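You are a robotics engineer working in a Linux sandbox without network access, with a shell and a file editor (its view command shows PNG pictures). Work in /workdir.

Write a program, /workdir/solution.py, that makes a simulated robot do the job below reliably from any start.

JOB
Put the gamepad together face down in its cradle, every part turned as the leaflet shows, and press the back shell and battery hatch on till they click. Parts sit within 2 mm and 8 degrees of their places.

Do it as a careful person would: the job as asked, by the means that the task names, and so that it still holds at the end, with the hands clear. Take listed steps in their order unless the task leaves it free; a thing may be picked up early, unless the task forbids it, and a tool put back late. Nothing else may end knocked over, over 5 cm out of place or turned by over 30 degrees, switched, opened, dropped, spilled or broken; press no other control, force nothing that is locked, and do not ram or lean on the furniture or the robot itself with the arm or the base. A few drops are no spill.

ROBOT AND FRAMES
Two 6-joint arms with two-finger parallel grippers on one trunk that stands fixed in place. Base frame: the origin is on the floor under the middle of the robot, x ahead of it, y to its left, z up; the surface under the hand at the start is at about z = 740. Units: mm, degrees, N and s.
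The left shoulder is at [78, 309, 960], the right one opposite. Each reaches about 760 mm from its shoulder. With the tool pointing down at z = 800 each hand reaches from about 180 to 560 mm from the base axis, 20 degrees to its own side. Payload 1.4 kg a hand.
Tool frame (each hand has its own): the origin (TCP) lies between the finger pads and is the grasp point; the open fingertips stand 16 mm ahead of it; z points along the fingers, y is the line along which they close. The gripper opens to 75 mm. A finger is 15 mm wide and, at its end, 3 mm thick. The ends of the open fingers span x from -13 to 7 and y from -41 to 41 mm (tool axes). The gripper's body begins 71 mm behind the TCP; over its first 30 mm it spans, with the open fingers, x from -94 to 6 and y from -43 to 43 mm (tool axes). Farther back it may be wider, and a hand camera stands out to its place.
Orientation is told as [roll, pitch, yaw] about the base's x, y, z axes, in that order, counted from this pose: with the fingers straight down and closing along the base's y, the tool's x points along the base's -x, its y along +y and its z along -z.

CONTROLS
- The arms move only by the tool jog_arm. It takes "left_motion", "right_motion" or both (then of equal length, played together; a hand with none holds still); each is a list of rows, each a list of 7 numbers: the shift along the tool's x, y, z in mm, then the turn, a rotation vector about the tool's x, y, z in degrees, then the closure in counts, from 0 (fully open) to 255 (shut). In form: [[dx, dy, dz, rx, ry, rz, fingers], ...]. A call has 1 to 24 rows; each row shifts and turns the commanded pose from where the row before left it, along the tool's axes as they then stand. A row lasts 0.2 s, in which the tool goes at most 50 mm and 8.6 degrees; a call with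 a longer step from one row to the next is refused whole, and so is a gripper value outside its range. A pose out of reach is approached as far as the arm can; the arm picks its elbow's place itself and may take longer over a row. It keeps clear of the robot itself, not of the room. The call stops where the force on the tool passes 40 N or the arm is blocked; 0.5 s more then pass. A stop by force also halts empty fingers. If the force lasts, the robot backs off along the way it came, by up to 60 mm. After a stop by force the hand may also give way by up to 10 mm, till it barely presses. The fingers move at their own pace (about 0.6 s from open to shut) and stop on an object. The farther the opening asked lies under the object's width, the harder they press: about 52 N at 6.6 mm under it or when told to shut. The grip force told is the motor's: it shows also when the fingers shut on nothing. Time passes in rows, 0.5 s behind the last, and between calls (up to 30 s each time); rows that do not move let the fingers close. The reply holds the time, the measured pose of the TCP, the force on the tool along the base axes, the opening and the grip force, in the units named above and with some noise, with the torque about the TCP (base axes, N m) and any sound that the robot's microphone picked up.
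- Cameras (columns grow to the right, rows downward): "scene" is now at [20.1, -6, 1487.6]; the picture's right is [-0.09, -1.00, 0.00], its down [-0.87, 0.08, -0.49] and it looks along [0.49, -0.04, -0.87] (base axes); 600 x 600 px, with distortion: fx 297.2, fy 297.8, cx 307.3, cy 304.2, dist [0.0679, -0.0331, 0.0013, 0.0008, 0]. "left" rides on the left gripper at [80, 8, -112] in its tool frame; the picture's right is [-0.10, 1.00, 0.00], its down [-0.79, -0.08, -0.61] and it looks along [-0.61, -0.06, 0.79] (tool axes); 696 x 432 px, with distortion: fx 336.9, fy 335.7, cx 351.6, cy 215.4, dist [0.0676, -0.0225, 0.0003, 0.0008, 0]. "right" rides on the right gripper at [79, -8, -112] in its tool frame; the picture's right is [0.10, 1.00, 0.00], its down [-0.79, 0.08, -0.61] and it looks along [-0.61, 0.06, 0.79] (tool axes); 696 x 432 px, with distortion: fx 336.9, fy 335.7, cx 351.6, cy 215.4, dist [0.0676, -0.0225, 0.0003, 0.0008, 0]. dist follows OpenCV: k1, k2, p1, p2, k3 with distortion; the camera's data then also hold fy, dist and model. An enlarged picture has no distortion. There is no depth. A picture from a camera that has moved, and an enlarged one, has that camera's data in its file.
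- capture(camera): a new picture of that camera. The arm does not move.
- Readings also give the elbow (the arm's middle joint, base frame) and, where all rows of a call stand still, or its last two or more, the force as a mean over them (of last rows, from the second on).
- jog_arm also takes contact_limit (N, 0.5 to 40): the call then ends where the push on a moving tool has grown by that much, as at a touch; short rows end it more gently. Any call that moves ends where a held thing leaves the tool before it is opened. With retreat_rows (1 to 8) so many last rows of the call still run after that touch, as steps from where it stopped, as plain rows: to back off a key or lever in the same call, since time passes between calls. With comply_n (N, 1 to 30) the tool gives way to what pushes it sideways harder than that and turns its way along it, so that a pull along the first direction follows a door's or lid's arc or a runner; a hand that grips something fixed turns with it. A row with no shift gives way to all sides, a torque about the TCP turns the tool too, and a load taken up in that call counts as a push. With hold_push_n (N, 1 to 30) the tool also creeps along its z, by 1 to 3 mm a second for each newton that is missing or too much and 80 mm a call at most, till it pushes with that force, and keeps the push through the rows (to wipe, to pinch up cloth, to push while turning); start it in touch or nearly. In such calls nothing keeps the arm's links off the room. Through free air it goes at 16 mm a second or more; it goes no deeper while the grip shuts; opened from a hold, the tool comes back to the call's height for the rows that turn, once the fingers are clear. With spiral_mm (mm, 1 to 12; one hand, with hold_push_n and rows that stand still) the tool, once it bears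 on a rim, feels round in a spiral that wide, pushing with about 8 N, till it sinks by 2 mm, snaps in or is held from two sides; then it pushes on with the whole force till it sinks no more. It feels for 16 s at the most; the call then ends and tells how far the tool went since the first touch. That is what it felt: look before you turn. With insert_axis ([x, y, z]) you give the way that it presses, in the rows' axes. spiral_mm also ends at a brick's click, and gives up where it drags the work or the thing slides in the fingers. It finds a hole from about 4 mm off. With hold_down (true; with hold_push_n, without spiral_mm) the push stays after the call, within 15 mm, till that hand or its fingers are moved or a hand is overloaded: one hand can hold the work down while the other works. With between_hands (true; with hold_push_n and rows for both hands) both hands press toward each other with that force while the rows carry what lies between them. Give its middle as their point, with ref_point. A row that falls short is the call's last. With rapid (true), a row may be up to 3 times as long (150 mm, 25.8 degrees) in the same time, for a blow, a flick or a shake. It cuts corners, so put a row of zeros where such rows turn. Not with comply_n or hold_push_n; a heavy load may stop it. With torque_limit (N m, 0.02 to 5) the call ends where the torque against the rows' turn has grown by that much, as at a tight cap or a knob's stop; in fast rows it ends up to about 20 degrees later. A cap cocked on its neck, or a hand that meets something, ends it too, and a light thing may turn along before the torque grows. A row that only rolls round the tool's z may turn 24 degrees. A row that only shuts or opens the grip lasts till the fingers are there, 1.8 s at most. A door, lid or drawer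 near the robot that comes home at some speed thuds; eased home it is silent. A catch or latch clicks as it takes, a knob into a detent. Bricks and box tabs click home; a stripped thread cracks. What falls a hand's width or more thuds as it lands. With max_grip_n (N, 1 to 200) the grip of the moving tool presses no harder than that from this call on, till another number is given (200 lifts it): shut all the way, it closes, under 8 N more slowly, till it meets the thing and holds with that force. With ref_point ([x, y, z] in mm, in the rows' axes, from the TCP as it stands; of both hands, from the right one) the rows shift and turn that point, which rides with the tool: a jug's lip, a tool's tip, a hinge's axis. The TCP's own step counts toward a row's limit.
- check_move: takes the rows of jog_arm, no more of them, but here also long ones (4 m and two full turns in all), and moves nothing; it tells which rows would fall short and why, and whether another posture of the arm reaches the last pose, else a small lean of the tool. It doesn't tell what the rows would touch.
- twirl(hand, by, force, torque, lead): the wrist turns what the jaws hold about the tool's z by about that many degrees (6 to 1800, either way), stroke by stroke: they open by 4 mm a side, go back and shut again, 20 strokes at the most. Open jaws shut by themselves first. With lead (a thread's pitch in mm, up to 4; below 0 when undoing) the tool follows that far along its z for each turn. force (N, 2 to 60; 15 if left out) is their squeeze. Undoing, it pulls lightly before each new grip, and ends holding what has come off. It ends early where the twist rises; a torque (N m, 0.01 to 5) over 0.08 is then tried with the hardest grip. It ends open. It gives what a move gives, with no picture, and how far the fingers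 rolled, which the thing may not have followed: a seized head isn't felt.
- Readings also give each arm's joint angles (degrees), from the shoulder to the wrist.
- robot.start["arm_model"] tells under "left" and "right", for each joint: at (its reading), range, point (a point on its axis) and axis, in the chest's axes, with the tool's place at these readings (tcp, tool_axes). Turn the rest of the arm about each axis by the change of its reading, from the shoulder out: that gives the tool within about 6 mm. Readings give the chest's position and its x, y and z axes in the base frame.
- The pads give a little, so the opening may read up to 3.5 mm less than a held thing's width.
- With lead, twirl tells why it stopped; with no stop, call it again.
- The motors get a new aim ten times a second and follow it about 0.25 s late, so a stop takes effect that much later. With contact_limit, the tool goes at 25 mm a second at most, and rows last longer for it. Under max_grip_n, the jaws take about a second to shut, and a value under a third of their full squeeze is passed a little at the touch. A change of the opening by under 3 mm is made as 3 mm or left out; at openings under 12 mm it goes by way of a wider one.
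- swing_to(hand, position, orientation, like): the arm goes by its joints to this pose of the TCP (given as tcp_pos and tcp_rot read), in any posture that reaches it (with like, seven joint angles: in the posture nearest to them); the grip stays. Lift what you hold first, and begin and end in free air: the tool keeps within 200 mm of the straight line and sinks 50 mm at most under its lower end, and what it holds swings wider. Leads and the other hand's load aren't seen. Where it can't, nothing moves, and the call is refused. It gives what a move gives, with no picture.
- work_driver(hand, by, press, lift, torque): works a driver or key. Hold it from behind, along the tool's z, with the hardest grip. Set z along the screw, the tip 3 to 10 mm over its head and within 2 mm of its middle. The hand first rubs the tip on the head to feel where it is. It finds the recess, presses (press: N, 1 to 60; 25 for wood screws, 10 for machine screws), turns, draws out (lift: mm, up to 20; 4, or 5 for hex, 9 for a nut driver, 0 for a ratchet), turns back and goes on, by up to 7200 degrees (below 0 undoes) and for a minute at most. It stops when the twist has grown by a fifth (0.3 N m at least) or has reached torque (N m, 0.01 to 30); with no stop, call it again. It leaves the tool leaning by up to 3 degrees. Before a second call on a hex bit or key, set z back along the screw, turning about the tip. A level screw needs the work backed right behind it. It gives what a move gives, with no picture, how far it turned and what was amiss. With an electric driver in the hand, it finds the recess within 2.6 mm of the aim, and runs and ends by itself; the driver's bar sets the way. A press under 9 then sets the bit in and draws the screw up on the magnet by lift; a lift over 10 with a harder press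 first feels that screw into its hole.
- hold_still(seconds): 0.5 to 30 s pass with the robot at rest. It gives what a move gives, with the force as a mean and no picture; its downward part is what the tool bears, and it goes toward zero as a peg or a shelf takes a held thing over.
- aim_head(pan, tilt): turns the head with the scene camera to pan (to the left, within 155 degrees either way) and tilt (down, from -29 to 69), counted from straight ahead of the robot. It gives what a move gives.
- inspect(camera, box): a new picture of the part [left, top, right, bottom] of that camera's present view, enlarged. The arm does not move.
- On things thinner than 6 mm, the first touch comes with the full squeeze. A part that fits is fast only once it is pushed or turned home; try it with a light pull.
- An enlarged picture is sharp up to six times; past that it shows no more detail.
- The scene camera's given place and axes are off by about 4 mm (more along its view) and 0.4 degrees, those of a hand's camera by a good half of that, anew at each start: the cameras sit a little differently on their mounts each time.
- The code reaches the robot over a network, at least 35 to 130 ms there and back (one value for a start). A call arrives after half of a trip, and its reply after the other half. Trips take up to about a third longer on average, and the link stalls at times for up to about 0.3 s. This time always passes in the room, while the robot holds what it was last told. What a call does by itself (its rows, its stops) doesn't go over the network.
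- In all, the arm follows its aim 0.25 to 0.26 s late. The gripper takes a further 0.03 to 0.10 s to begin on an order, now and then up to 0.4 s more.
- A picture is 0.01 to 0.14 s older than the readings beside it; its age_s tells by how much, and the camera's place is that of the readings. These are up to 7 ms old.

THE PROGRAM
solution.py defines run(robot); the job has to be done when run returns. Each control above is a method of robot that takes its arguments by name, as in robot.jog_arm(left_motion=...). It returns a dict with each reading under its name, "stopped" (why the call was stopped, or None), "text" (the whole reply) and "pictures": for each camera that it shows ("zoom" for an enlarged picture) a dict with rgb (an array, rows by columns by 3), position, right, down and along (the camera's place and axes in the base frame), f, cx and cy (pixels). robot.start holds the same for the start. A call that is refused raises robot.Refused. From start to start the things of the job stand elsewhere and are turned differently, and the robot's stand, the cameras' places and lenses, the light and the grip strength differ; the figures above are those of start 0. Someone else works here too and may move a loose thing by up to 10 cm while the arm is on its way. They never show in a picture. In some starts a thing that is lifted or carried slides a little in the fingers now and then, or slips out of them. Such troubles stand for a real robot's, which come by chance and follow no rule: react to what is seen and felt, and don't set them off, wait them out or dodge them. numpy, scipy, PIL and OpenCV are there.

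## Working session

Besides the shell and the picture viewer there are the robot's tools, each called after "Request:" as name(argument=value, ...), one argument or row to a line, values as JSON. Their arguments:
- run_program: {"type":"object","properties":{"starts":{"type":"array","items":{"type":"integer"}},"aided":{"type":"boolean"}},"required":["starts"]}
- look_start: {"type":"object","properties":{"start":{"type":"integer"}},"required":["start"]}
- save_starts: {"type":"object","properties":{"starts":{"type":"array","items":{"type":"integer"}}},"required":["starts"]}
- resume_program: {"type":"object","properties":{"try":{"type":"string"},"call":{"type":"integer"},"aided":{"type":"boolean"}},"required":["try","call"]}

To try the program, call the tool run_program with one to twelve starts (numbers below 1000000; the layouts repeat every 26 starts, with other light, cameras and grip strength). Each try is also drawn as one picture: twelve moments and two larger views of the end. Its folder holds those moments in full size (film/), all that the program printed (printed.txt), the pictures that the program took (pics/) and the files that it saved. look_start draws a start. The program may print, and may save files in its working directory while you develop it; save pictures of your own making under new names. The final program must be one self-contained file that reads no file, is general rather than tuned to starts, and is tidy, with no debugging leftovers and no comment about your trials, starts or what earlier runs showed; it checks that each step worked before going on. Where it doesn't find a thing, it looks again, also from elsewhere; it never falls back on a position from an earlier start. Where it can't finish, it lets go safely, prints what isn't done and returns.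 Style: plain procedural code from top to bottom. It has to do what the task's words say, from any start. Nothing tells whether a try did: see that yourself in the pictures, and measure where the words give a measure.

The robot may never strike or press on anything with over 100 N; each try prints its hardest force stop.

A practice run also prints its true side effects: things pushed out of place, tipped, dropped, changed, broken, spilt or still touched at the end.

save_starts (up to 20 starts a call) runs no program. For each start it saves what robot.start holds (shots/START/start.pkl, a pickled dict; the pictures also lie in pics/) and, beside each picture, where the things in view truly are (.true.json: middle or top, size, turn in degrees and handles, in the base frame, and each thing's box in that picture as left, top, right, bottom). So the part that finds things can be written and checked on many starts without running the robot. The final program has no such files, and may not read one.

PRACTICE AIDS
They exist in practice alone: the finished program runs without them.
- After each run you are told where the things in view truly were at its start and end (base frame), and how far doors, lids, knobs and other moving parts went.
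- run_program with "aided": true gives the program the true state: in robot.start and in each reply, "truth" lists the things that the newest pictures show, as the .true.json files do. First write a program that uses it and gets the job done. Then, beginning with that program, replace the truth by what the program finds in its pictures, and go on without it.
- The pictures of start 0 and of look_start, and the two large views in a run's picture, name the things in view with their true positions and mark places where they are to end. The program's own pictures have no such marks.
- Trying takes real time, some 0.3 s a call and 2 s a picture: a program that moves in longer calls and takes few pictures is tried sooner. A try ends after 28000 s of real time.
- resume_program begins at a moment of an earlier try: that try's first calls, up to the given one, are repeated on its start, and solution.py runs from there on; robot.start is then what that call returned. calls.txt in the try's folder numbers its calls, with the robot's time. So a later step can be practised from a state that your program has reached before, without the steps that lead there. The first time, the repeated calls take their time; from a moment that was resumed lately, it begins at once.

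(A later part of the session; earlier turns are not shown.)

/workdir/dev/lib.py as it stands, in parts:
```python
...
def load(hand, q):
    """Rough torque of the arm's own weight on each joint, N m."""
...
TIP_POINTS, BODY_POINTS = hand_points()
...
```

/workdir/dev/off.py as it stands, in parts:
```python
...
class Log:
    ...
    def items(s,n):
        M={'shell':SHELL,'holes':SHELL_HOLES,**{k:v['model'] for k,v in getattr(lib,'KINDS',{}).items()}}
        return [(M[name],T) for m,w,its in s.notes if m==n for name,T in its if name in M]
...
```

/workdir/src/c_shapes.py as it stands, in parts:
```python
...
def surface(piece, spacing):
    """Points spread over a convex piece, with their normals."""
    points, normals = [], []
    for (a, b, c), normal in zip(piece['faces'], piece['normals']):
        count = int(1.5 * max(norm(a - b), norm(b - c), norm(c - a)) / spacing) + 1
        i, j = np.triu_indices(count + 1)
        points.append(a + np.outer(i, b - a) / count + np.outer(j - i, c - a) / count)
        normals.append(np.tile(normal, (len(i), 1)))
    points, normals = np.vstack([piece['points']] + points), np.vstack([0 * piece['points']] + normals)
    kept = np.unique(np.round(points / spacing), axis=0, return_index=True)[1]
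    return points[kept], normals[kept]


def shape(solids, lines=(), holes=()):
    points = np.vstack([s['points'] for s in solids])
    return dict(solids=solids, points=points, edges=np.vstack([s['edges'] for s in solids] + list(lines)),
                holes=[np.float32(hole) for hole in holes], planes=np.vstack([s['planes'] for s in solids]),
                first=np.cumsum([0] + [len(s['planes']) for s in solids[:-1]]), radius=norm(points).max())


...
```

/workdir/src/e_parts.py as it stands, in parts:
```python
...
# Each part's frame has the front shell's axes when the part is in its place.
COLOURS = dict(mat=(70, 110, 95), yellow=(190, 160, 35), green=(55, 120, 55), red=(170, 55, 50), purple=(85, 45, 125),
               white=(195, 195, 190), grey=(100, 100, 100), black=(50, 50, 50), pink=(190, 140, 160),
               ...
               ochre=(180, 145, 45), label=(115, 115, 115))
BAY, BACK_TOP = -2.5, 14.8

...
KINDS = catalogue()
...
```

```bash
cd /workdir && cat src/g_* src/h_* src/i_*
```

```text
# ---------------------------------------------------------------- work station and calibration

TABLE, MAT, PLATE = 740, 750, 760
STATION = {}


def park(robot, hand):
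    """Take a hand up and out to its side, clear of the head camera's view."""
    arm = ARMS[hand]
    goal = inverse(hand, tool([250, 350 * SIDE[hand], 1000], 10 * SIDE[hand], 10))
    if abs(goal - arm['q']).max() > 5:
        follow(robot, hand, list(np.linspace(arm['q'], goal, 14)[1:]))


def find_shell(robot):
    """The front shell is the largest pale thing on the green mat."""
    STATION['head'] = told_camera(robot.start['pictures']['scene'])
    view = snap(robot, 'scene', level(rectangle(450, 0, 500, 1000), MAT))
    r, g, b = np.moveaxis(smooth(view), 2, 0)
    green = cv2.morphologyEx(np.uint8((g > 1.15 * r + 2) & (b > r) & (b < 1.1 * g)), cv2.MORPH_OPEN, np.ones((3, 3)))
    outline = max(cv2.findContours(green, cv2.RETR_EXTERNAL, cv2.CHAIN_APPROX_SIMPLE)[0], key=cv2.contourArea)
    mat = cv2.fillPoly(np.zeros_like(green), [cv2.convexHull(outline)], 1) > 0
    pale = mat & (r > 0.85 * g) & (g > 1.1 * np.median(g[mat]))
    _, _, stats, centres = cv2.connectedComponentsWithStats(np.uint8(pale))
    middle = on_level(view, centres[1 + stats[1:, cv2.CC_STAT_AREA].argmax()], PLATE)[0]
    overview, view = view, snap(robot, 'scene', middle, 125)
    tries = [slide(SHELL, at(*middle, yaw) @ at(x=14), view, 20) for yaw in range(-20, 21, 4)]
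    T = max(tries, key=lambda t: t[1])[0]
    T = at(*on_level(view, project(view, T[:3, 3]), PLATE)[0], rotvec(T[:3, :3])[2])
    prior = belief(5, 5, 0.01, 0.01, 0.01, 3)
    T, _, _ = fit(SHELL_HOLES, T, [view], prior, reaches=(6, 3))
    T, support, _ = fit(SHELL, T, [view], prior, reaches=(2.5, 2))
    STATION['cradle'] = STATION['shell'] = T
    balance(overview)
    map_station()
    return support


def viewpoint(point, yaw, pitch, range_, rise=20):
    """The tool pose from which the hand's camera sees a point `rise` degrees over its axis."""
    T = tool([0, 0, 0], yaw, pitch)
    angle = np.radians(37.6 - rise)
    T[:3, 3] = point - carry(T, [80 - range_ * np.sin(angle), 0, range_ * np.cos(angle) - 112])
    return T


def locate_shell(view, guess, doubt):
    """The empty shell's pose in a picture, from a guess that may be `doubt` mm off."""
    prior = belief(doubt, doubt, doubt, *[doubt / 3] * 3)
    sight = guess[:3, 3] - view['pose'][:3, 3]
    turns = np.arange(-6, 7, 3) if doubt > 6 else [0]
    starts = [slide(SHELL, shifted(guess, np.r_[0, 0, 0, turn * sight / norm(sight)]), view, 3 * doubt) for turn in turns]
    best = guess, 0, prior
    for T, _ in sorted(starts, key=lambda s: -s[1])[:2]:
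        T, _, _ = fit(SHELL_HOLES, T, [view], prior, reaches=(10, 6, 3))
        best = max(best, fit(SHELL, T, [view], prior, reaches=(4, 2.5)), key=lambda f: f[1])
    return best


def solve_correction(hand, sightings):
    """The arm's correction that best explains where its camera saw the shell."""
    arm = ARMS[hand]

    def misfit(correction):
        camera = shifted(arm['mount'], correction[MOUNT])
        errors = [weight @ offset(corrected(hand, q, lash, correction) @ camera @ seen, STATION['cradle'])
                  for q, lash, seen, weight in sightings]
        return np.r_[np.ravel(errors), (correction - arm['usual']) / arm['spread']]

    result = least_squares(misfit, arm['correction'], loss='soft_l1', f_scale=2, x_scale=arm['spread'], max_nfev=20)
    arm['correction'] = result.x
    return result.fun[:6 * len(sightings)].reshape(-1, 6)


def measure_mount(robot, hand):
    """Learn how the camera sits on the hand from a picture of the fingers."""
    arm = ARMS[hand]
    set_fingers(robot, hand, 45, rows=3)
    view = snap(robot, hand, carry(tool_pose(hand), [0, 0, 0]), 22)
    set_fingers(robot, hand, 75)
    view.update(pose=arm['mount'], blockers=[])
    model, prior = gripper(view['opening']), belief(2.5, 2.5, 2.5, 0.2, 0.2, 0.2)
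    T, _ = slide(model, np.eye(4), view, 8)
    T, support, _ = fit(model, at(*T[:3, 3]), [view], prior, reaches=(14, 8, 4, 2.5), expected=np.eye(4))
    note('mount', hand, view=view, support=support, T=T)
    if support > 0.35:
        arm['usual'][MOUNT] = offset(inv(T) @ arm['mount'], arm['mount'])
        arm['spread'][MOUNT] = 0.3, 0.15, 0.3, 0.1, 0.1, 0.1
        arm['correction'][MOUNT] = arm['usual'][MOUNT]


def sighting(view, T, information):
    spread = inv(information) + inv(belief(0.4, 0.4, 0.4, 0.1, 0.1, 0.1))
    return view['q'], view['lash'], inv(view['pose']) @ T, np.linalg.cholesky(inv(spread)).T


def calibrate(robot, hand):
    """Look at the shell from several sides to learn how the arm's readings are off."""
    arm, views, sightings = ARMS[hand], [], []
    arm['usual'], arm['spread'] = USUAL_CORRECTION.copy(), CORRECTION_SPREAD.copy()
    middle = carry(STATION['cradle'], [-15, 0, 0])
    bearing = np.degrees(np.arctan2(middle[1] - 300 * SIDE[hand], middle[0] - 60))
    for yaw, pitch, roll, range_ in ((0, 10, 0, 260), (45, 0, 0, 240), (80, 15, 0, 220), (30, 25, -20, 230),
                                     (0, 35, 0, 250), (-30, 25, 20, 230), (-80, 15, 0, 220), (-45, 0, 0, 240),
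                                     (0, 20, 0, 220)):
        for ease in np.linspace(0, 1, 11):
            T = viewpoint(middle, bearing + yaw * (1 - ease), pitch + (30 - pitch) * ease, range_, 15)
            pivot = at(*middle, bearing + yaw * (1 - ease))
            T = pivot @ frame(spin(0, roll)) @ inv(pivot) @ T
            if leeway(joints_for(hand, T)) > 6:
                break
        else:
            continue
        goal = exact_joints(hand, T)
        follow(robot, hand, list(np.linspace(arm['q'], goal, int(abs(goal - arm['q']).max() / 6) + 3)[1:]))
        if arm['spread'][MOUNT][0] > 1:
            measure_mount(robot, hand)
        view = snap(robot, hand, carry(STATION['cradle'], level(OUTLINE, 5)), 25 if len(sightings) < 2 else 5)
        T, support, information = locate_shell(view, STATION['cradle'], (12, 7, 4)[min(len(sightings), 2)])
        note('calibration', hand, view=view, items=[(SHELL, T)], support=support, off=offset(T, STATION['cradle']))
        views.append(view)
        if support > 0.4:
            sightings.append(sighting(view, T, information))
            solve_correction(hand, sightings)
    sightings = []
    for view in views:
        T = corrected(hand, view['q'], view['lash'], arm['correction'])
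        view.update(pose=T @ mount(hand), blockers=[(gripper(view['opening']), T)])
        T, support, information = locate_shell(view, STATION['cradle'], 2)
        note('again', hand, view=view, support=support, off=offset(T, STATION['cradle']))
        if support > 0.45:
            sightings.append(sighting(view, T, information))
    if len(sightings) < 5:
        raise Failure('the shell was not seen well enough to calibrate the arm')
    errors = solve_correction(hand, sightings)
    note('calibrated', hand, correction=arm['correction'], rms=errors.std(0))
    STATION['sightings', hand] = sightings


# ---------------------------------------------------------------- height map of everything in the way

MAP_X, MAP_Y = np.arange(0, 1000), np.arange(-750, 750)
LOOSE, PLACED = [], []


def mat_fixtures():
    """The mat with what is built onto it, in the cradle's frame: solid pieces, and the holes in them."""
    pieces = [prism(rectangle(33, 0, 299, 700), -20, -10), prism(rectangle(-38.5, 160, 110, 70, 5), -20, -1.5)]
    pieces += [prism(rectangle(x, 240, 19, 26, 4), -20, -1.5) for x in (-28.5, -73.5)]
    pieces += [prism(rectangle(x + i, -150 + j, 3, 7), -20, -6.5)
               for x in (-23.5, 18.5) for i in (-7, 7) for j in (-17, 17)]
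    pieces += [prism(circle(x, y, 5, 12), -20, 7)
               for x, y in ((-20, 87.6), (-20, -87.6), (-78, 62), (-78, -62), (-39, 0), (37, 0))]
    plinths = ((76.5, 155, -12, 28, 28), (76.5, 225, 8, 28, 28), (141.5, 195, -8, 18, 30), (126.5, -35, 4, 36, 112))
    pieces += [solid(carry(at(x, y, -11.5, yaw), block((0, 0, 0), (a, b, 17)))) for x, y, yaw, a, b in plinths]
    holes = [circle(x, y, 5.5, 12) for x, y in ((-78.5, 140), (-78.5, 180), (-38.5, 140), (-38.5, 180), (1.5, 180))]
    return pieces, holes + [rectangle(x, 240, 5.5, 12.5) for x in (-28.5, -73.5)]


def stamp(heights, pieces, T):
    """Raise a map to the top of convex pieces."""
    for piece in pieces:
        corners, planes = carry(T, piece['points'])[:, :2] - [MAP_X[0], MAP_Y[0]], piece['planes'] @ inv(T)
        rows, columns = (slice(max(int(a) - 1, 0), max(int(b) + 2, 0)) for a, b in zip(corners.min(0), corners.max(0)))
        planes = np.float32(planes - [0, 0, 0, 0.4] * norm(planes[:, :2])[:, None])
        x, y = np.float32(MAP_X[rows, None, None]), np.float32(MAP_Y[columns, None])
        rising = planes[:, 2] > 1e-4
        z = -(x * planes[:, 0] + y * planes[:, 1] + planes[:, 3]) / np.where(rising, planes[:, 2], np.minimum(planes[:, 2], -1e-4))
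        top, bottom = z[..., rising].min(-1), z[..., ~rising].max(-1)
        heights[rows, columns] = np.maximum(heights[rows, columns], np.where(top >= bottom, top, 0))


def fill(heights, outline, T, z):
    corners = carry(T, level(outline, 0))[:, 1::-1] - [MAP_Y[0], MAP_X[0]]
    cv2.fillPoly(heights, [np.int32(corners.round())], float(z))


def height_at(heights, points):
    rows = np.clip(points[..., 0] - (MAP_X[0] - 0.5), 0, len(MAP_X) - 1).astype(np.int32)
    columns = np.clip(points[..., 1] - (MAP_Y[0] - 0.5), 0, len(MAP_Y) - 1).astype(np.int32)
    return heights[rows, columns]


def map_station():
    """The map of what does not move: 'floor' is what a part can lie on, 'fixed' adds the rest."""
    cradle, (pieces, holes) = STATION['cradle'], mat_fixtures()
    floor = np.full((len(MAP_X), len(MAP_Y)), TABLE, np.float32)
    stamp(floor, pieces, cradle)
    for hole in holes:
        fill(floor, hole, cradle, MAT)
    fill(floor, OUTLINE, cradle, PLATE)
    fixed = floor.copy()
    stamp(fixed, SHELL['solids'], cradle)
    cables, cloth, wall = rectangle(290, 520, 400, 315), rectangle(380, -480, 270, 200), rectangle(0, -800, 2000, 400)
    for outline, z in ((cables, 756), (cloth, 810), (wall, 1500)):
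        fill(fixed, outline, cradle, z)
    fixed[MAP_X < 170] = 920
    STATION.update(floor=floor, fixed=fixed)


def widened(heights, radius):
    return cv2.dilate(heights, cv2.getStructuringElement(cv2.MORPH_ELLIPSE if radius < 5 else cv2.MORPH_RECT,
                                                         (2 * radius + 1,) * 2))


def obstacle_map(target=None):
    """All obstacles. The leaflet leans back behind the mat, and behind the part that is wanted."""
    heights, others = STATION['fixed'].copy(), np.zeros_like(STATION['fixed'])
    for part in PLACED:
        stamp(heights, part['kind']['model']['solids'], STATION['shell'] @ part['pose'])
    for part in LOOSE:
        stamp(heights if part is target else others, part['kind']['model']['solids'], part['pose'])
    foot = STATION['cradle'][0, 3] + 238
    if target:
        foot = max(foot, carry(target['pose'], target['kind']['skin'])[:, 0].max() + 8)
    leaflet = np.float32(np.minimum(TABLE + 3 * (MAP_X - foot), 1030))
    return np.maximum(np.maximum(heights, widened(others, 1)), leaflet[:, None])


def lift_needed(heights, tools, points, opening=0):
    """How far each tool pose has to rise for these points of it to be over the map."""
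    tools, opening = np.float32(tools).reshape(-1, 4, 4), np.float32(opening).reshape(-1, 1)
    axes = np.concatenate([tools[:, :3, :3], tools[:, :3, 1:2] * opening[..., None] / 2], 2)[..., :points.shape[1]]
    lifts = []
    for k in range(0, len(tools), 1000):
        world = np.float32(points) @ axes[k:k + 1000].transpose(0, 2, 1) + tools[k:k + 1000, None, :3, 3]
        lifts.append((height_at(heights, world) - world[..., 2]).max(1))
    return np.concatenate(lifts) if lifts else np.zeros(0)


# ---------------------------------------------------------------- finding parts

def balance(view):
    """Learn a camera's colour cast from the mat."""
    grid = np.mgrid[-105:170:5, -330:330:5].reshape(2, -1).T
    pixels = project(view, carry(STATION['cradle'], level(grid, MAT - PLATE)))
    colours = sample(smooth(view), pixels[((pixels > 0) & (pixels < view['size'])).all(1)])[:, 0]
    colours = colours[colours[:, 1] > 1.15 * colours[:, 0]]
    lit = colours[colours[:, 1] >= np.percentile(colours[:, 1], 40)]
    STATION['gain', view['camera']] = np.float32(COLOURS['mat'] / np.median(lit, axis=0))


def likeness(camera, colours, wanted):
    """How well colours in a picture agree with a wanted one (0 to 1), allowing for shade and gloss."""
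    wanted = np.log(np.float32(wanted) + 12)
    difference = np.log(colours * STATION['gain', camera] + 12) - wanted
    shade, vividness = difference.mean(-1, keepdims=True), norm(wanted - wanted.mean(-1, keepdims=True))
    hue = norm(difference - shade) / (0.09 + 0.25 * vividness)
    return np.exp(-0.5 * (hue ** 2 + (shade[..., 0] / 0.55) ** 2))


def colour_match(kind, T, view, others=()):
    """How well the picture has a part's colours where the part would show them."""
    sight = carry(inv(T), view['pose'][:3, 3]) - kind['skin']
    facing = (kind['normals'] * sight).sum(1) / norm(sight)
    weights = np.maximum(facing - 0.25, 0) * (0.3 + np.maximum(kind['normals'] @ T[2, :3], 0)) * kind['tints'].any(1)
    seen = np.nonzero(weights)[0]
    seen = seen[in_sight(kind['model'], T, view, kind['skin'][seen], others)]
    if len(seen) < 3:
        return 0
    colours = sample(smooth(view), project(view, carry(T, kind['skin'][seen])))[:, 0]
    return np.average(likeness(view['camera'], colours, kind['tints'][seen]), weights=weights[seen])


def reduced(view, factor):
    if ('reduced', factor) not in view:
        rgb = cv2.resize(view['rgb'], None, fx=1 / factor, fy=1 / factor, interpolation=cv2.INTER_AREA)
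        view['reduced', factor] = dict(camera=view['camera'], rgb=rgb, f=view['f'] / factor, size=np.array(rgb.shape[1::-1]),
                                       centre=(view['centre'] + 0.5) / factor - 0.5)
    view['reduced', factor].update(pose=view['pose'], blockers=view['blockers'])
    return view['reduced', factor]


def pixels_per_mm(view, point):
    return view['f'] / ((point - view['pose'][:3, 3]) @ view['pose'][:3, 2])


def lying(kind, R, view, point):
    """The pose, on the line of sight to a point, at which a part turned by R lies on the ground."""
    pixel, foot = project(view, point), -(kind['skin'] @ R[2]).min()
    for _ in range(2):
        point = on_level(view, pixel, height_at(STATION['floor'], point) + foot)[0]
    return frame(R, point)


def judge(kind, T, view, prior, others=(), reaches=(4, 2.5)):
    """Fit a part in one picture and score the result by its edges and colours."""
    T, support, _ = fit(kind['model'], T, [view], prior, others, reaches, gap=3)
    return support * (0.25 + 0.75 * np.sqrt(colour_match(kind, T, view, others))), T


def recognise(kind, view, poses, reach, depth_doubt, others=()):
    """Try poses near where a part is thought to be, and lean the best ones. Gives a score and a pose."""
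    model, scale = kind['model'], pixels_per_mm(view, poses[0][:3, 3])
    factor = max(1, round(scale * (model['radius'] / 10) ** 0.6 / 2.4))
    small = reduced(view, factor)
    prior = belief(depth_doubt, depth_doubt, depth_doubt, 8, 8, 20)

    def best_of(poses, reach, count):
        slid = [slide(model, T, small, reach, others, 1 + (scale / factor > 1.7)) for T in poses]
        slid = sorted(slid, key=lambda s: -s[1])[:3 * count]
        slid = sorted(slid, key=lambda s: -s[1] * (0.3 + colour_match(kind, s[0], small, others)))[:count]
        return sorted((judge(kind, T, small, prior, others) for T, _ in slid), key=lambda j: -j[0])

    ranked = best_of(poses, reach, 5)
    if ranked[0][0] > 0.2:
        leans = np.c_[np.zeros((12, 3)), np.vstack([circle(0, 0, 14, 6), circle(0, 0, 28, 6)]), np.zeros(12)]
        ranked += best_of([shifted(T, lean) for _, T in ranked[:2] for lean in leans], 3, 2)
    ranked = sorted(ranked, key=lambda j: -j[0])[:3]
    reaches = (2 * factor + 1, factor + 2, 2.5)[factor == 1:]
    return max((judge(kind, T, view, prior, others, reaches) for _, T in ranked), key=lambda j: j[0])


def candidates(kind, views, taken):
    """Places where the head camera sees a patch of a part's colour and size, the likeliest first."""
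    found, radius = [], min(kind['model']['radius'], 40)
    for view in views:
        small = reduced(view, 2)
        scale = small['f'] / 850
        like = likeness('scene', smooth(small), COLOURS[kind['colour']])
        inner, outer = (cv2.GaussianBlur(like, (0, 0), k * radius * scale) for k in (0.35, 1.1))
        edges = cv2.GaussianBlur(norm(edge_map(small, 1)), (0, 0), 0.6 * radius * scale)
        response = (inner - 0.7 * outer) * np.minimum(edges * radius / 1.5, 1)
        peaks = (response == widened(response, int(radius * scale))) & (response > 0.03)
        points = on_level(small, np.argwhere(peaks)[:, ::-1].reshape(-1, 2), MAT + 8)
        found += zip(response[peaks] * np.where(height_at(taken, points) > 0, 0.15, 1), points)
    places = []
    for _, point in sorted(found, key=lambda f: -f[0]):
        x, y, _ = carry(inv(STATION['cradle']), point)
        if -205 < x < 262 and -470 < y < 362 and all(norm(point - other) > radius for other in places):
            places.append(point)
    return places


def survey(robot, names):
    """Look the whole work place over with the head camera for the loose parts of these kinds."""
    for hand in SIDE:
        park(robot, hand)
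    views = [snap(robot, 'scene', carry(STATION['cradle'], [x, y, 0])) for x in (-80, 140) for y in (240, 40, -160, -340)]
    LOOSE[:] = [part for part in LOOSE if part['name'] not in names]
    for name in [name for name in KINDS if name in names]:
        kind, taken, seen = KINDS[name], STATION['fixed'] * (STATION['fixed'] > PLATE - 0.5), []
        wanted = sum(step == name for step, _ in STEPS[len(PLACED):])
        for part in LOOSE:
            stamp(taken, part['kind']['model']['solids'], part['pose'])
        for point in candidates(kind, views, widened(taken, 2))[:8]:
            if sum(score > 0.5 for score, _ in seen) >= wanted:
                break
            view, radius = min(views, key=lambda v: abs(project(v, point) - v['size'] / 2).max()), kind['model']['radius']
            if radius > 50 or abs(project(view, point) - 300).max() + 1.2 * radius * pixels_per_mm(view, point) > 300:
                view = snap(robot, 'scene', point, 1.6 * radius)
            poses = [lying(kind, R, view, point) for R in kind['lies']]
            score, T = recognise(kind, view, poses, 4 + radius ** 2 / 110, 2)
            note('candidate', name, view=view, items=[(kind['model'], T)], score=score, T=T, colour=colour_match(kind, T, view))
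            if all(norm(T[:3, 3] - other[:3, 3]) > 8 for _, other in seen):
                seen.append((score, T))
        for score, T in sorted(seen, key=lambda s: -s[0])[:wanted]:
            if score > 0.25:
                LOOSE.append(dict(name=name, kind=kind, pose=T, score=score))
```

```bash
cd /workdir && cat dev/build.sh dev/hook.py dev/off.py dev/ts.py dev/t20.py dev/t14.py dev/parts.py dev/bund.py; ls start0/pics pics
```

```text
#!/bin/bash
# usage: build.sh [extra.py]  -> solution.py with development hook ; lib.py for offline use
cd /workdir
(echo "import os; os.environ['OMP_NUM_THREADS']=os.environ['OPENBLAS_NUM_THREADS']='1'"; cat src/*.py $1 dev/hook.py) > solution.py
(cat src/*.py; echo "def note(*a,**k): pass") > dev/lib.py
python3 -c "import ast;ast.parse(open('solution.py').read())"
# ---- development hook
import pickle, time, traceback
np.set_printoptions(precision=2, suppress=True, linewidth=220)
LOGF = open('notes.txt', 'w'); VIEWS = []; T0 = time.time(); NOTES = []; CALLS = [0]
def plain(view):
    v = {k: view[k] for k in ('camera', 'pose', 'f', 'size', 'centre', 'q', 'lash', 'opening', 'n', 'tool', 'call') if k in view}
    return v
def fmt(v):
    if isinstance(v, np.ndarray) and v.shape == (4, 4): return fmt(np.r_[v[:3, 3], rotvec(v[:3, :3])])
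    if isinstance(v, np.ndarray): return '[' + ' '.join(f'{x:.2f}'.rstrip('0').rstrip('.') for x in v.ravel()) + ']'
    if isinstance(v, (float, np.floating)): return f'{v:.2f}'
    return str(v)
def note(*words, view=None, items=(), **kw):
    names = {id(m): n for n, m in MODEL_NAMES().items()}
    if view is not None and 'n' in view: NOTES.append((view['n'], words, [(names.get(id(m)), T) for m, T in items]))
    print(f"c{CALLS[0]}", *map(fmt, words), *([f"#{view['n']}"] if view is not None and 'n' in view else []), *[f'{k}={fmt(v)}' for k, v in kw.items()], flush=True, file=LOGF)
def MODEL_NAMES():
    out = {'shell': SHELL, 'holes': SHELL_HOLES}
    for n, k in globals().get('KINDS', {}).items(): out[n] = k['model']
    return out
_snap = snap
def snap(robot, camera, *a, **kw):
    view = _snap(robot, camera, *a, **kw); view['n'] = len(VIEWS); view['call'] = CALLS[0]
    if camera in SIDE: view['tool'] = tool_pose(camera)
    VIEWS.append(plain(view)); return view
class Counted:
    def __init__(self, robot): self._r = robot; self.start = robot.start; self.Refused = robot.Refused; self.truth = []; self.log = []
    def __getattr__(self, name):
        def call(**kw):
            r = getattr(self._r, name)(**kw); CALLS[0] += 1
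            if 'truth' in r: self.truth.append((CALLS[0], r['truth']))
            if r.get('stopped') or 'out of reach' in r.get('text', ''): note('STOPPED', r['stopped'], [l for l in r['text'].split('\n') if not l.startswith(('left_', 'right_', 'chest', 'head', 't:')) and 'allow a turn' not in l])
            elif name != 'inspect':
                extra = [l for l in r['text'].split('\n') if not l.startswith(('left_', 'right_', 'chest', 'head', 't:')) and 'allow a turn' not in l]
                if extra: note('TEXT', extra)
            return r
        return call
_run = run
def run(robot):
    robot = Counted(robot)
    try: _run(robot)
    except Exception: traceback.print_exc(file=__import__('sys').stdout)
    finally:
        print('real', round(time.time() - T0), 'cpu', round(time.process_time()))
        pickle.dump(dict(views=VIEWS, notes=NOTES, truth=robot.truth, arms={h: {k: v for k, v in a.items() if k not in ('reply', 'held')} for h, a in ARMS.items()},
                         station={k: v for k, v in STATION.items() if isinstance(v, np.ndarray) or k[0] == 'sightings'}), open('log.pkl', 'wb'))
import os; os.environ['OMP_NUM_THREADS']=os.environ['OPENBLAS_NUM_THREADS']='1'
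import lib, pickle, glob, json, sys, time
from lib import *
from mont import mont, gam
np.set_printoptions(precision=2,suppress=True,linewidth=220)
for f in glob.glob('/workdir/pics/m*.png'): os.remove(f) if time.time()-os.path.getmtime(f)>45 else 0
def rundir(run): return run if run.startswith('/') else glob.glob(f'/workdir/runs/{run}*')[0]
class Log:
    def __init__(s,run):
        s.dir=rundir(run); s.d=pickle.load(open(s.dir+'/log.pkl','rb')); s.views=s.d['views']; s.notes=s.d['notes']; s.files=sorted(glob.glob(s.dir+'/pics/*_zoom.png'),key=lambda f:int(os.path.basename(f).split('_')[0]))
    def __getitem__(s,n):
        v=dict(s.views[n]); v['rgb']=cv2.imread(s.files[n])[...,::-1].copy()
        v['blockers']=[(gripper(v['opening']),v['tool'])] if 'tool' in v else []
        return v
    def items(s,n):
        M={'shell':SHELL,'holes':SHELL_HOLES,**{k:v['model'] for k,v in getattr(lib,'KINDS',{}).items()}}
        return [(M[name],T) for m,w,its in s.notes if m==n for name,T in its if name in M]
    def restore(s):
        for h,a in s.d['arms'].items(): ARMS[h]=dict(a,held=None)
        STATION.update(s.d['station'])
def draw(view,items,g=0.7,others=(),im=None):
    im=gam(view['rgb'],g) if im is None else im; cols=[(255,0,0),(0,255,255),(255,255,0),(255,0,255)]
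    for k,(M,T) in enumerate(items):
        P,D=edge_points(M,T,view,others,gap=4,most=1200)
        if len(P):
            for u,v in project(view,carry(T,P)): cv2.circle(im,(int(round(u*16)),int(round(v*16))),8,cols[k%4],-1,cv2.LINE_AA,4)
    return im
def p6(T): return np.r_[T[:3,3],rotvec(T[:3,:3])]
def ortho(view,T,z,xr,yr,s=5,g=0.6,grid=10):
    """x up, y left"""
    xs=np.arange(xr[1],xr[0],-1/s); ys=np.arange(yr[1],yr[0],-1/s); Y,X=np.meshgrid(ys,xs)
    uv=project(view,carry(T,np.c_[X.ravel(),Y.ravel(),np.full(X.size,z)])).reshape(*X.shape,2).astype(np.float32)
    im=gam(cv2.remap(view['rgb'],uv,None,cv2.INTER_CUBIC),g)
    for x in range(int(np.ceil(xr[0]/grid))*grid,xr[1],grid):
        for y in range(int(np.ceil(yr[0]/grid))*grid,yr[1],grid):
            cv2.drawMarker(im,(int((yr[1]-y)*s),int((xr[1]-x)*s)),(255,0,0) if x and y else (0,255,255),cv2.MARKER_CROSS,5)
    return im
if __name__=='__main__':
    L=Log(sys.argv[1]); ids=[]
    for a in sys.argv[2].split(','): ids+=list(range(int(a.split('-')[0]),int(a.split('-')[-1])+1))
    cols=int(sys.argv[3]) if len(sys.argv)>3 else 3; sc=float(sys.argv[4]) if len(sys.argv)>4 else 0.66
    mont([draw(L[i],L.items(i) if len(sys.argv)<=5 else []) for i in ids],cols,sc=sc,labels=ids)
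from off import *
import lib
SH=[(0,0),(-100,0),(-100,100),(0,0),(0,-50),(-100,100),(-50,50),(0,0),(-100,150),(0,150),(50,50),(0,0),(-50,100)]
def mosaic(V,point):
    """virtual 6x picture about a point, from the tiles"""
    v=dict(V[0]); v={k:x for k,x in v.items() if k in('camera','pose','f','size','centre','blockers')}
    c=project(v,point)[0]; v['centre']=v['centre']-(c-300).round(); im=np.zeros((600,600,3),np.uint8)
    for t in V:
        d=v['centre']-t['centre']*v['f']/t['f']; k=v['f']/t['f']; A=np.float32([[k,0,d[0]],[0,k,d[1]]])
        m=cv2.warpAffine(np.ones((600,600),np.uint8),A,(600,600),flags=cv2.INTER_NEAREST); m=cv2.erode(m,np.ones((3,3)))>0
        im[m]=cv2.warpAffine(t['rgb'],A,(600,600),flags=cv2.INTER_CUBIC)[m]
    v['rgb']=im; return v
def one(s,verbose=False):
    L=Log(f'014_start{s}'); L.restore(); STATION['shell']=STATION['cradle']; balance(L[0]); map_station(); V=[L[i] for i in range(2,10)]; it=iter(V); LOOSE.clear()
    lib.snap=lambda r,c,p,m=0: next(it) if m==0 else mosaic(V,p); lib.park=lambda *a:0; C=[]
    lib.note=lambda *w,**k: C.append((w[1],k['score'],k['T'],k['colour'],k['view']))
    t=time.time(); survey(None,list(KINDS)); t=time.time()-t
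    return L,V,C,list(LOOSE),t
def crop(view,M,T,r=None):
    c=project(view,T[:3,3])[0]; r=int(M['radius']*pixels_per_mm(view,T[:3,3])*1.5)+4; k=120/(2*r)
    v=dict(view,f=view['f']*k,centre=(view['centre']-c)*k+60,size=np.array([120,120]))
    v['rgb']=cv2.warpAffine(view['rgb'],np.float32([[k,0,60-c[0]*k],[0,k,60-c[1]*k]]),(120,120),flags=cv2.INTER_CUBIC)
    return draw(v,[(M,T)],0.7)
def job(s):
    L,V,C,parts,t=one(s); truth={}
    for c,ts in L.d['truth']:
        for x in ts: truth[x['name'],tuple(x['centre'])]=x
    off=STATION['cradle'][:3,3]-[473.5+SH[s][0],-30+SH[s][1],760]; out=[]; bad=[]; cols={}
    for p in parts:
        pos=p['pose'][:3,3]-off; x=min(truth.values(),key=lambda x:norm(pos-x['centre'])); d=norm(pos-x['centre']); tilt=np.degrees(np.arccos(p['pose'][2,2].clip(-1,1)))
        v=[c[4] for c in C if c[2] is p['pose']][0]
        flag=(d>4 or (p['name'].split()[-1] not in x['name']) or (abs(tilt-x['tilt'])>12 and p['name']!='cell' and not (p['name'][:5]=='shoul' and tilt>168))) and p['name'] not in('back shell','hatch')
        if flag or p['score']<0.45: out.append(f"{p['name']} sc{p['score']:.2f} d{d:.0f} t{tilt:.0f}/{x['tilt']}"); im=crop(v,p['kind']['model'],p['pose']); cv2.putText(im,f"{s} {p['name'][:6]}",(2,10),0,0.4,(255,255,0)); bad.append(im)
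        k=p['kind']; T=p['pose']; up=(k['normals']@T[2,:3]>0.6); up[up]=in_sight(k['model'],T,v,k['skin'][up],())
        for n,c in COLOURS.items():
            m=up&(k['tints']==c).all(1)
            if m.sum()>2 and not flag: cols.setdefault(n,[]).append(np.median(sample(smooth(v),project(v,carry(T,k['skin'][m])))[:,0]*STATION['gain','scene'],0))
    rej=[f'{c[0][:6]}{c[1]:.2f}' for c in C if not any(c[2] is p['pose'] for p in parts) and c[1]>0.3]
    return f'{s}: n={len(parts)} cands={len(C)} {t:.0f}s | '+'; '.join(out)+' | rej '+' '.join(rej),bad,cols
if __name__=='__main__':
    from multiprocessing import Pool
    R=Pool(2).map(job,[int(a) for a in sys.argv[1].split(',')] if len(sys.argv)>1 else [0,2,3,4,5,6,7,8,9,10,11,12])
    for r in R: print(r[0])
    if '-c' in sys.argv:
        for n in COLOURS:
            a=np.array(sum((r[2].get(n,[]) for r in R),[]))
            if len(a): d=np.log(a+12); print(n,np.median(a,0).round(),(d-d.mean(1)[:,None]).std(0),d.mean(1).std().round(2),end='; ')
    B=sum((r[1] for r in R),[])
    if B: mont(B[:66],11)
def run(robot):
    start_arms(robot)
    for hand in SIDE: park(robot,hand)
    note('shell',find_shell(robot),STATION['cradle'])
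    for x in (-80,140):
        for y in (240,40,-160,-340):
            note('tile',view=snap(robot,'scene',carry(STATION['cradle'],[x,y,0])))
def jmove(robot,hand,T):
    goal=exact_joints(hand,T); q=ARMS[hand]['q']; path=list(np.linspace(q,goal,int(abs(goal-q).max()/7)+4)[1:])
    low=min(T[2,3],tool_pose(hand)[2,3])
    for p in path[:-1]:
        while forward(hand,p)[2,3]<max(low,830): p[1]-=0.5
    follow(robot,hand,path)
TARGETS={'left':[('green',(586,118,747),12),('small',(515,165,759),28),('sh1',(484,248,756),16),('pink',(450,195,759),30),('menu',(414,251,757),12),('sh2',(383,243,756),16),('holder',(319,212,757),45),('tray',(331,132,757),70),('home',(354,84,757),12),('dpad',(437,49,757),20)],
 'right':[('pcb',(500,-65,760),75),('back',(470,-263,760),95),('cell',(390,-181,757),30),('cell2',(342,-165,757),30),('hatch',(271,-180,757),42),('motor',(302,-333,758),17)]}
def run(robot):
    start_arms(robot)
    for hand in SIDE: park(robot,hand)
    print('shell',find_shell(robot),fmt(STATION['cradle']))
    for hand in SIDE:
        calibrate(robot,hand)
        for name,p,r in TARGETS[hand]:
            p=np.array(p,float); bearing=np.degrees(np.arctan2(p[1]-300*SIDE[hand],p[0]-60))
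            for yaw,pitch in ((0,35),(75,25),(140,10),(0,-25),(-75,25),(-140,10)):
                ok=False
                for e in np.linspace(0,1,11):
                    for rng in np.arange(150+r*0.7,300,5):
                        T=viewpoint(p,bearing+yaw*(1-e),pitch+(30-pitch)*e*(yaw==0),rng,20 if r<60 else 15)
                        if carry(T,[[0,0,16],[-94,0,-64],[100,0,-115]])[:,2].min()>800: break
                    if leeway(joints_for(hand,T))>5: ok=True; break
                if not ok: continue
                jmove(robot,hand,T)
                note(name,yaw,pitch,view=snap(robot,hand,p,r))
        T=tool_pose(hand); jmove(robot,hand,raised(T,60)) if leeway(joints_for(hand,raised(T,60)))>2 else 0
        park(robot,hand)
from bund import *
def ring(x,y,r,z,n=16,up=1): return line(level(circle(x,y,r,n),z),(0,0,up))
def button(rf=6.5,rc=5,ct=0.5,cc=1.6,ch=1.6,zb=-7,zm=0,zt=7,cm=0.05):
    return shape([solid(lathe(0,0,[(rc-cc,zb),(rc,zb+ch),(rc,zm+1)])),solid(lathe(0,0,[(rf,zm),(rf,zt-ct),(rf-ct,zt)]))])
def menu(fx=9,fy=15,cx=4.6,cy=11.6,rf=0.6,rc=1.3,zb=-6.6,zm=-0.3,zt=6.7):
    return shape([solid(block((0,0,(zb+3)/2),(cx,cy,3-zb),rc)),solid(block((0,0,(zm+zt)/2),(fx,fy,zt-zm),rf))])
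def dpad(r=15.2,ct=0.6,reach=12.7,half=4.1,rc=0.9,zb=-7,zm=0,zt=7):
    return shape([solid(block((0,0,(zb+3)/2),(a,b,3-zb),rc)) for a,b in ((2*reach,2*half),(2*half,2*reach))]+[solid(lathe(0,0,[(r,zm),(r,zt-ct),(r-ct,zt)]))])
def shoulder(x0=-5.8,x1=1.9,w=26,h=13,hx=-2.6,hr=2,cx=3.9,ct=3.6,cw=25.4,chh=12.6,cr=1.5,cz=0,r=0.5):
    return shape([prism(rectangle((x0+x1)/2,0,x1-x0,w,r),-h/2,h/2),solid(block((cx,0,cz),(ct,cw,chh),cr))],[ring(hx,0,hr,h/2),ring(hx,0,hr,-h/2,up=-1)])
def large(w=40,r=6,h=5,hp=15,hr=2,dp=13,dr=3):
    return shape([prism(rectangle(0,0,w,w,r),-h/2,h/2)],[ring(i*hp,j*hp,hr,h/2) for i in (1,-1) for j in (1,-1)]+[ring(x*dp,y*dp,dr,h/2) for x,y in ((1,0),(-1,0),(0,1),(0,-1))])
def small(l=29,w=42,r=5,h=5,hx=8.5,hy=16,hr=2,d1=7.5,d2=-7.5,dy=11,dr=2.7):
    return shape([prism(rectangle(0,0,l,w,r),-h/2,h/2)],[ring(hx,j*hy,hr,h/2) for j in (1,-1)]+[ring(x,y,dr,h/2) for x,y in ((d1,0),(d2,dy),(d2,-dy))])
def pcb(l=50,w=128,r=4,t=1.6,hx=-21,hy=30,hr=2.4,cx=-21,cl=6,cw=25,ch=3,ux=22,ul=7,uw=18,uh=3,kx=0,ky=0,kw=14,kh=1.5,sx=3.5,sy=-35,sl=14,sw=18,sh=2):
    return shape([prism(rectangle(0,0,l,w,r),-t,0),prism(rectangle(cx,0,cl,cw),-.1,ch),prism(rectangle(ux,0,ul,uw),-.1,uh),prism(rectangle(kx,ky,kw,kw),-.1,kh),prism(rectangle(sx,sy,sl,sw),-.1,sh)],[ring(hx,j*hy,hr,0) for j in (1,-1)])
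def cell(r=7,l=24,c=0.6,yb=11,nr=2.3,nl=0.8):
    R=spin(0,-90)
    body=lathe(0,0,[(r-c,-l),(r,c-l),(r,l-c),(r-c,l)])@R.T; nub=lathe(0,0,[(nr,l-1),(nr,l+nl)],12)@R.T
    m=solid(body); band=lathe(0,0,[(r,yb)])@R.T; e=line(band); n=(e[:,:3]+e[:,3:6])*[1,0,1]; e[:,6:9]=e[:,9:12]=n/norm(n)[:,None]
    return shape([m,solid(nub)],[e])
def back(h=13,c=2.5,cz=2.5,g=0,bx=-3,bl=35.5,bw=53,bh=21,t=1.5,te=1.5,dv=2.5,dz=21,fz=13.5,my=17.5,mx=8.2,mr=3.6,mh=1):
    O=inset(OUTLINE,g); top=inset(OUTLINE,g+c); rings=[level(O,0),level(O,h-cz),level(top,h)]
    sol=[]
    for m in (O[:,0]>-33.5-g,(O[:,1]>37)&(O[:,0]<5),(O[:,1]<-37)&(O[:,0]<5)):
        sol.append(solid(np.vstack([r[m] for r in rings]),drawn=False))
    a,b=rectangle(bx,0,bl,bw),rectangle(bx,0,bl-2*t,bw-2*te)
    sol+=[prism(np.vstack([a[[i,i-1]],b[[i,i-1]]]),h-1,bh,drawn=False) for i in range(4)]+[prism(rectangle(bx,0,dv,bw-1),h-1,dz)]
    lines=[loft(rings),loft([level(a,h-1),level(a,bh)]),line(level(b,bh))]
    for s in (1,-1): lines+=[line(level(cross(bx+s*mx,-s*my,mr,mh),fz)),line(level(rectangle(bx+s*mx,s*my,2*mh,2*mr),fz))]
    return shape(sol,lines)
def refine(L,build,ids,T,free=None,info=None,par=None,rounds=2,show=True,slide_mm=5,ps=1.0,sv=0.8,reach=(8,5,3,2.5,2)):
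    par=dict(defaults(build),**(par or {})); free=list(par) if free is None else free; V=[L[i] for i in ids]
    M=build(**par); Ts=[slide(M,T,v,slide_mm)[0] for v in V]
    for k in range(rounds):
        G=[dict(T=frame(T[:3,:3],t[:3,3]),T0=T,info=belief(sv,sv,sv,.3,.3,.5 if k else 3),obs=[(v,0,np.eye(4),())]) for v,t in zip(V,Ts)]
        if k<rounds-1: sys.stdout=open(os.devnull,'w')
        par=bundle(build,par,free,G,reach=reach if k==0 else (4,3,2.5,2),ps=ps); Ts=[g['T'] for g in G]
        sys.stdout=sys.__stdout__; offs=np.array([offset(t,T) for t in Ts]); T=shifted(T,offs.mean(0))
    print('  pose',p6(T),'scatter',offs.std(0))
    M=build(**par); return par,[draw(v,[(M,t)],0.5) for v,t in zip(V,Ts)]
but=lambda f,*no:[k for k in defaults(f) if k not in no]
if __name__=='__main__':
    L=Log('013_start1'); L.restore(); ims=[]
    def go(*a,pick=(0,1),**k):
        a=list(a); a[2]=(at(-3.2,2,-0.4) if a[1][0]<70 else at(-2.4,0.8))@a[2]; p,im=refine(L,*a,**k); ims.extend(im[i] for i in pick)
    go(button,range(58,64),at(354,84,757),but(button,'zt','cm','cc','ch'),pick=(0,))
    go(button,range(12,16),at(586,118,747)@frame(spin(0,180)),but(button,'zt','cm','ct'),pick=(0,),slide_mm=8)
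    go(menu,range(34,40),at(414,251,756.7,-81+90),but(menu,'zt'),pick=(0,))
    go(dpad,range(64,70),at(437,49,757,88),but(dpad,'zt'),pick=(0,))
    go(shoulder,range(22,28),at(484,248,756.5,164+90),but(shoulder,'x0'),pick=(1,))
    go(shoulder,range(40,46),at(383,243,756.5,55+90),but(shoulder,'x0'),pick=(1,))
    go(large,range(28,34),at(450,195,759.5,8),pick=(0,))
    go(small,range(16,22),at(515,165,759.5,-8),pick=(0,))
    go(pcb,range(80,86),at(500,-65,758.6,4),pick=(3,))
    go(cell,range(92,98),at(390,-182,757.8,0),pick=(0,))
    go(back,range(86,92),at(468,-272,750,-4),pick=(2,3),slide_mm=12)
    mont(ims,3,sc=0.66)
from off import *
def closest(E,P,D):
    a=E[:,:3]; d=E[:,3:6]-a; L=norm(d); u=d/L[:,None]; out=np.zeros_like(P)
    for s in range(0,len(P),300):
        p=P[s:s+300]; t=np.clip(p@u.T-(a*u).sum(1),0,L)
        d2=(p*p).sum(1)[:,None]-2*p@a.T+(a*a).sum(1)-2*t*(p@u.T-(a*u).sum(1))+t*t
        k=(np.sqrt(np.maximum(d2,0))+5*(1-np.abs(D[s:s+300]@u.T))).argmin(1)
        out[s:s+300]=a[k]+t[np.arange(len(p)),k][:,None]*u[k]
    return out
def bundle(build,par,free,groups,reach=(6,4,3,2.5,2),ps=1.0,gap=5):
    """groups: dict(T,info,obs=[(view,key,local,others)]); build(**par) -> {key:model} or model"""
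    par=dict(par); par0=dict(par); nf=len(free); B=lambda p:(lambda m:m if 'edges' not in m else {0:m})(build(**p))
    for G in groups: G.setdefault('T0',G['T'].copy())
    for R in reach:
        M=B(par); Ms=[B({**par,k:par[k]+0.02}) for k in free]; data=[]
        for gi,G in enumerate(groups):
            G['sup']=[]
            for v,key,loc,oth in G['obs']:
                T=G['T']@loc; P,D=edge_points(M[key],T,v,oth,gap)
                if len(P)<3: continue
                X=carry(T,P); uv,n=edge_normals(v,X,D@T[:3,:3].T); off,w=find_edges(v,uv,n,int(R)+3)
                G['sup'].append((w*np.exp(-0.5*(off/1.3)**2)).max(1).mean())
                Jx=np.stack([((project(v,X+e*0.01)-uv)*n).sum(1)*100 for e in np.eye(3)],1); c=G['T'][:3,3]
                Jm=np.zeros((len(P),nf+6*len(groups))); Jm[:,nf+6*gi:nf+6*gi+6]=np.c_[Jx,np.radians(np.cross(X-c,Jx))]
                for k,Mk in enumerate(Ms): Jm[:,k]=(((closest(Mk[key]['edges'],P,D)-P)@T[:3,:3].T/0.02).clip(-3,3)*Jx).sum(1)
                data.append((Jm,off,w))
        Jm=np.vstack([d[0] for d in data]); off=np.vstack([d[1] for d in data]); w=np.vstack([d[2] for d in data]); x=np.zeros(Jm.shape[1])
        for it in range(8):
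            sig=max(0.7,R/(2+it*0.3)); d=off-(Jm@x)[:,None]; k=w*np.exp(-0.5*(d/sig)**2); i=np.arange(len(d)); j=k.argmax(1); r,k=d[i,j],0.3*k[i,j]/sig**2
            A=Jm.T@(Jm*k[:,None]); g=Jm.T@(k*r)
            A[:nf,:nf]+=np.eye(nf)/ps**2; g[:nf]-=(x[:nf]+np.array([par[k]-par0[k] for k in free]))/ps**2
            for gi,G in enumerate(groups):
                sl=slice(nf+6*gi,nf+6*gi+6); I=G['info']; A[sl,sl]+=I; g[sl]-=I@(x[sl]+offset(G['T'],G['T0']))
            x+=np.linalg.solve(A,g)
        for k,v in zip(free,x): par[k]+=float(v)
        for gi,G in enumerate(groups): G['T']=shifted(G['T'],x[nf+6*gi:nf+6*gi+6])
    sd=np.sqrt(np.diag(np.linalg.inv(A)))
    print(' '.join(f'{k}={par[k]:.2f}({s:.2f})' for k,s in zip(free,sd)),'| support',np.array([np.mean(G['sup']) for G in groups]))
    return par
def defaults(f):
    import inspect
    return {k:v.default for k,v in inspect.signature(f).parameters.items()}
pics:
a1.png
a2.png
m.png

start0/pics:
000_left.json
000_left.png
000_right.json
000_right.png
000_scene.json
000_scene.png
```

View /workdir/start0/pics/000_scene.png

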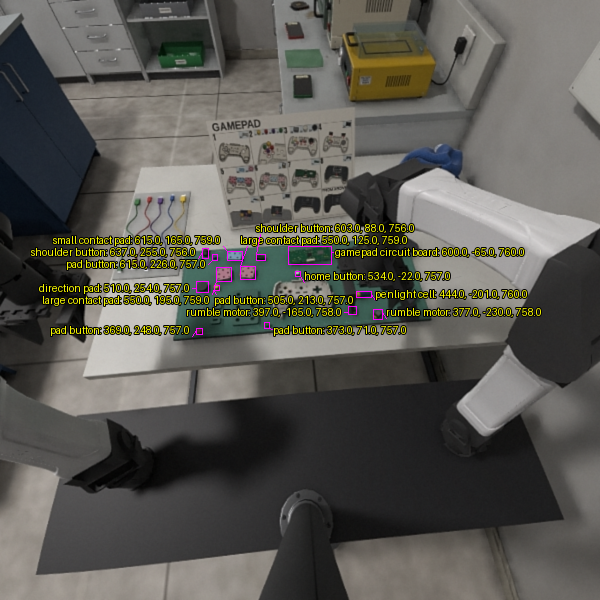

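```bash
cd /workdir && cat dev/mont.py; ls runs/014_start0 runs/014_start0/pics shots 2>/dev/null | head -70; cat runs/014_start0/calls.txt | head -20; python3 -c "
import pickle
d=pickle.load(open('runs/014_start0/log.pkl','rb'))
for x in d['truth'][-1][1][:3]: print(x)
"
```

```text
import pickle,sys,cv2,numpy as np
def mont(ims,cols,out='/workdir/pics/m.png',sc=1,labels=None):
    H=max(i.shape[0] for i in ims);W=max(i.shape[1] for i in ims); t=[]
    for k,i in enumerate(ims):
        if i.ndim==2: i=np.dstack([i]*3)
        a=np.zeros((H,W,3),np.uint8); a[:i.shape[0],:i.shape[1]]=i
        if sc!=1: a=cv2.resize(a,None,fx=sc,fy=sc,interpolation=cv2.INTER_AREA if sc<1 else cv2.INTER_CUBIC)
        if labels is not None: cv2.putText(a,str(labels[k]),(4,16),0,0.55,(255,255,0),1,cv2.LINE_AA)
        t.append(a)
    while len(t)%cols: t.append(t[0]*0)
    cv2.imwrite(out,np.vstack([np.hstack(t[i:i+cols]) for i in range(0,len(t),cols)])[...,::-1])
def gam(im,g=0.65): return (255*(im/255.)**g).astype(np.uint8)
if __name__=='__main__':
    s,L,P=pickle.load(open(f'/workdir/runs/{sys.argv[1]}/log.pkl','rb'))
    ids=[int(a) for a in sys.argv[2].split(',')]
    g=float(sys.argv[5]) if len(sys.argv)>5 else 1
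    mont([gam(P[i]['rgb'],g) for i in ids],int(sys.argv[3]),'/workdir/pics/'+(sys.argv[6] if len(sys.argv)>6 else 'm')+'.png',sc=float(sys.argv[4]) if len(sys.argv)>4 else 1,labels=ids)
runs/014_start0:
calls.txt
film
film.png
log.pkl
notes.txt
pics
printed.txt
solution.py

runs/014_start0/pics:
000_left.json
000_left.png
000_right.json
000_right.png
000_scene.json
000_scene.png
004_zoom.json
004_zoom.png
005_zoom.json
005_zoom.png
006_zoom.json
006_zoom.png
007_zoom.json
007_zoom.png
008_zoom.json
008_zoom.png
009_zoom.json
009_zoom.png
010_zoom.json
010_zoom.png
011_zoom.json
011_zoom.png
012_zoom.json
012_zoom.png
013_zoom.json
013_zoom.png

shots:
0
1
10
11
12
2
3
4
5
6
7
8
9
1 3.4 s jog_arm
2 6.8 s jog_arm
3 6.9 s inspect
4 7.0 s inspect
5 7.2 s inspect
6 7.3 s inspect
7 7.4 s inspect
8 7.5 s inspect
9 7.6 s inspect
10 7.7 s inspect
11 7.8 s inspect
12 7.9 s inspect
{'name': 'pad button', 'centre': [373.0, 71.0, 757.0], 'size': [13.0, 13.0, 14.0], 'yaw': -142.0, 'tilt': 0, 'foot_top_z': [750.0, 764.0]}
{'name': 'pad button', 'centre': [369.0, 248.0, 757.0], 'size': [13.0, 13.0, 14.0], 'yaw': 126.0, 'tilt': 0, 'foot_top_z': [750.0, 764.0]}
{'name': 'pad button', 'centre': [615.0, 226.0, 757.0], 'size': [13.0, 13.0, 14.0], 'yaw': 110.0, 'tilt': 0, 'foot_top_z': [750.0, 764.0]}
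```

```bash
cd /workdir && python3 - <<'E'
import re
p='src/e_parts.py'; s=open(p).read()
a=s.index("COLOURS = dict("); b=s.index("BAY, BACK_TOP")
s=s[:a]+"""COLOURS = dict(mat=(70, 110, 95), yellow=(201, 173, 35), green=(54, 112, 58), red=(156, 44, 40), purple=(88, 57, 121),
               white=(199, 205, 192), grey=(120, 124, 122), black=(56, 58, 57), pink=(182, 134, 144),
               blue=(129, 168, 190), slate=(51, 55, 58), board=(35, 85, 55), navy=(45, 48, 80), gold=(125, 100, 32),
               ochre=(180, 145, 45), label=(115, 115, 115))
"""+s[b:]
open(p,'w').write(s)
p='src/c_shapes.py'; s=open(p).read()
old=s[s.index("    points, normals = np.vstack([piece['points']] + points)"):s.index("def shape(")]
new="""    points, normals = np.vstack(points), np.vstack(normals)
    kept = np.unique(np.c_[points / spacing, normals].round(), axis=0, return_index=True)[1]
    return points[kept], normals[kept]


"""
print(old)
E
cd dev && python3 - <<'E'
from off import *
for n,k in KINDS.items(): print(n,len(k['skin']),(k['normals'][:,2]>0.6).sum(),len(k['lies']),k['grasps'].shape,round(k['model']['radius'],1))
print(len(TIP_POINTS),len(BODY_POINTS))
E
```

```text
    points, normals = np.vstack([piece['points']] + points), np.vstack([0 * piece['points']] + normals)
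    kept = np.unique(np.round(points / spacing), axis=0, return_index=True)[1]
    return points[kept], normals[kept]



back shell 350 68 24 (4, 72, 4, 4) 101.1
circuit board 151 0 24 (8, 72, 4, 4) 67.8
hatch 474 117 12 (4, 72, 4, 4) 35.9
large pad 498 165 12 (4, 72, 4, 4) 25.5
small pad 426 136 48 (4, 72, 4, 4) 24.1
cell 446 84 25 (26, 72, 4, 4) 25.4
direction pad 1197 337 12 (24, 72, 4, 4) 16.7
motor 691 84 120 (6, 72, 4, 4) 16.5
shoulder button 516 48 72 (4, 72, 4, 4) 15.5
menu button 240 37 72 (4, 72, 4, 4) 10.6
yellow button 288 34 26 (24, 72, 4, 4) 9.3
green button 288 34 26 (24, 72, 4, 4) 9.3
red button 288 34 26 (24, 72, 4, 4) 9.3
purple button 288 34 26 (24, 72, 4, 4) 9.3
white button 288 34 26 (24, 72, 4, 4) 9.3
478 420
```

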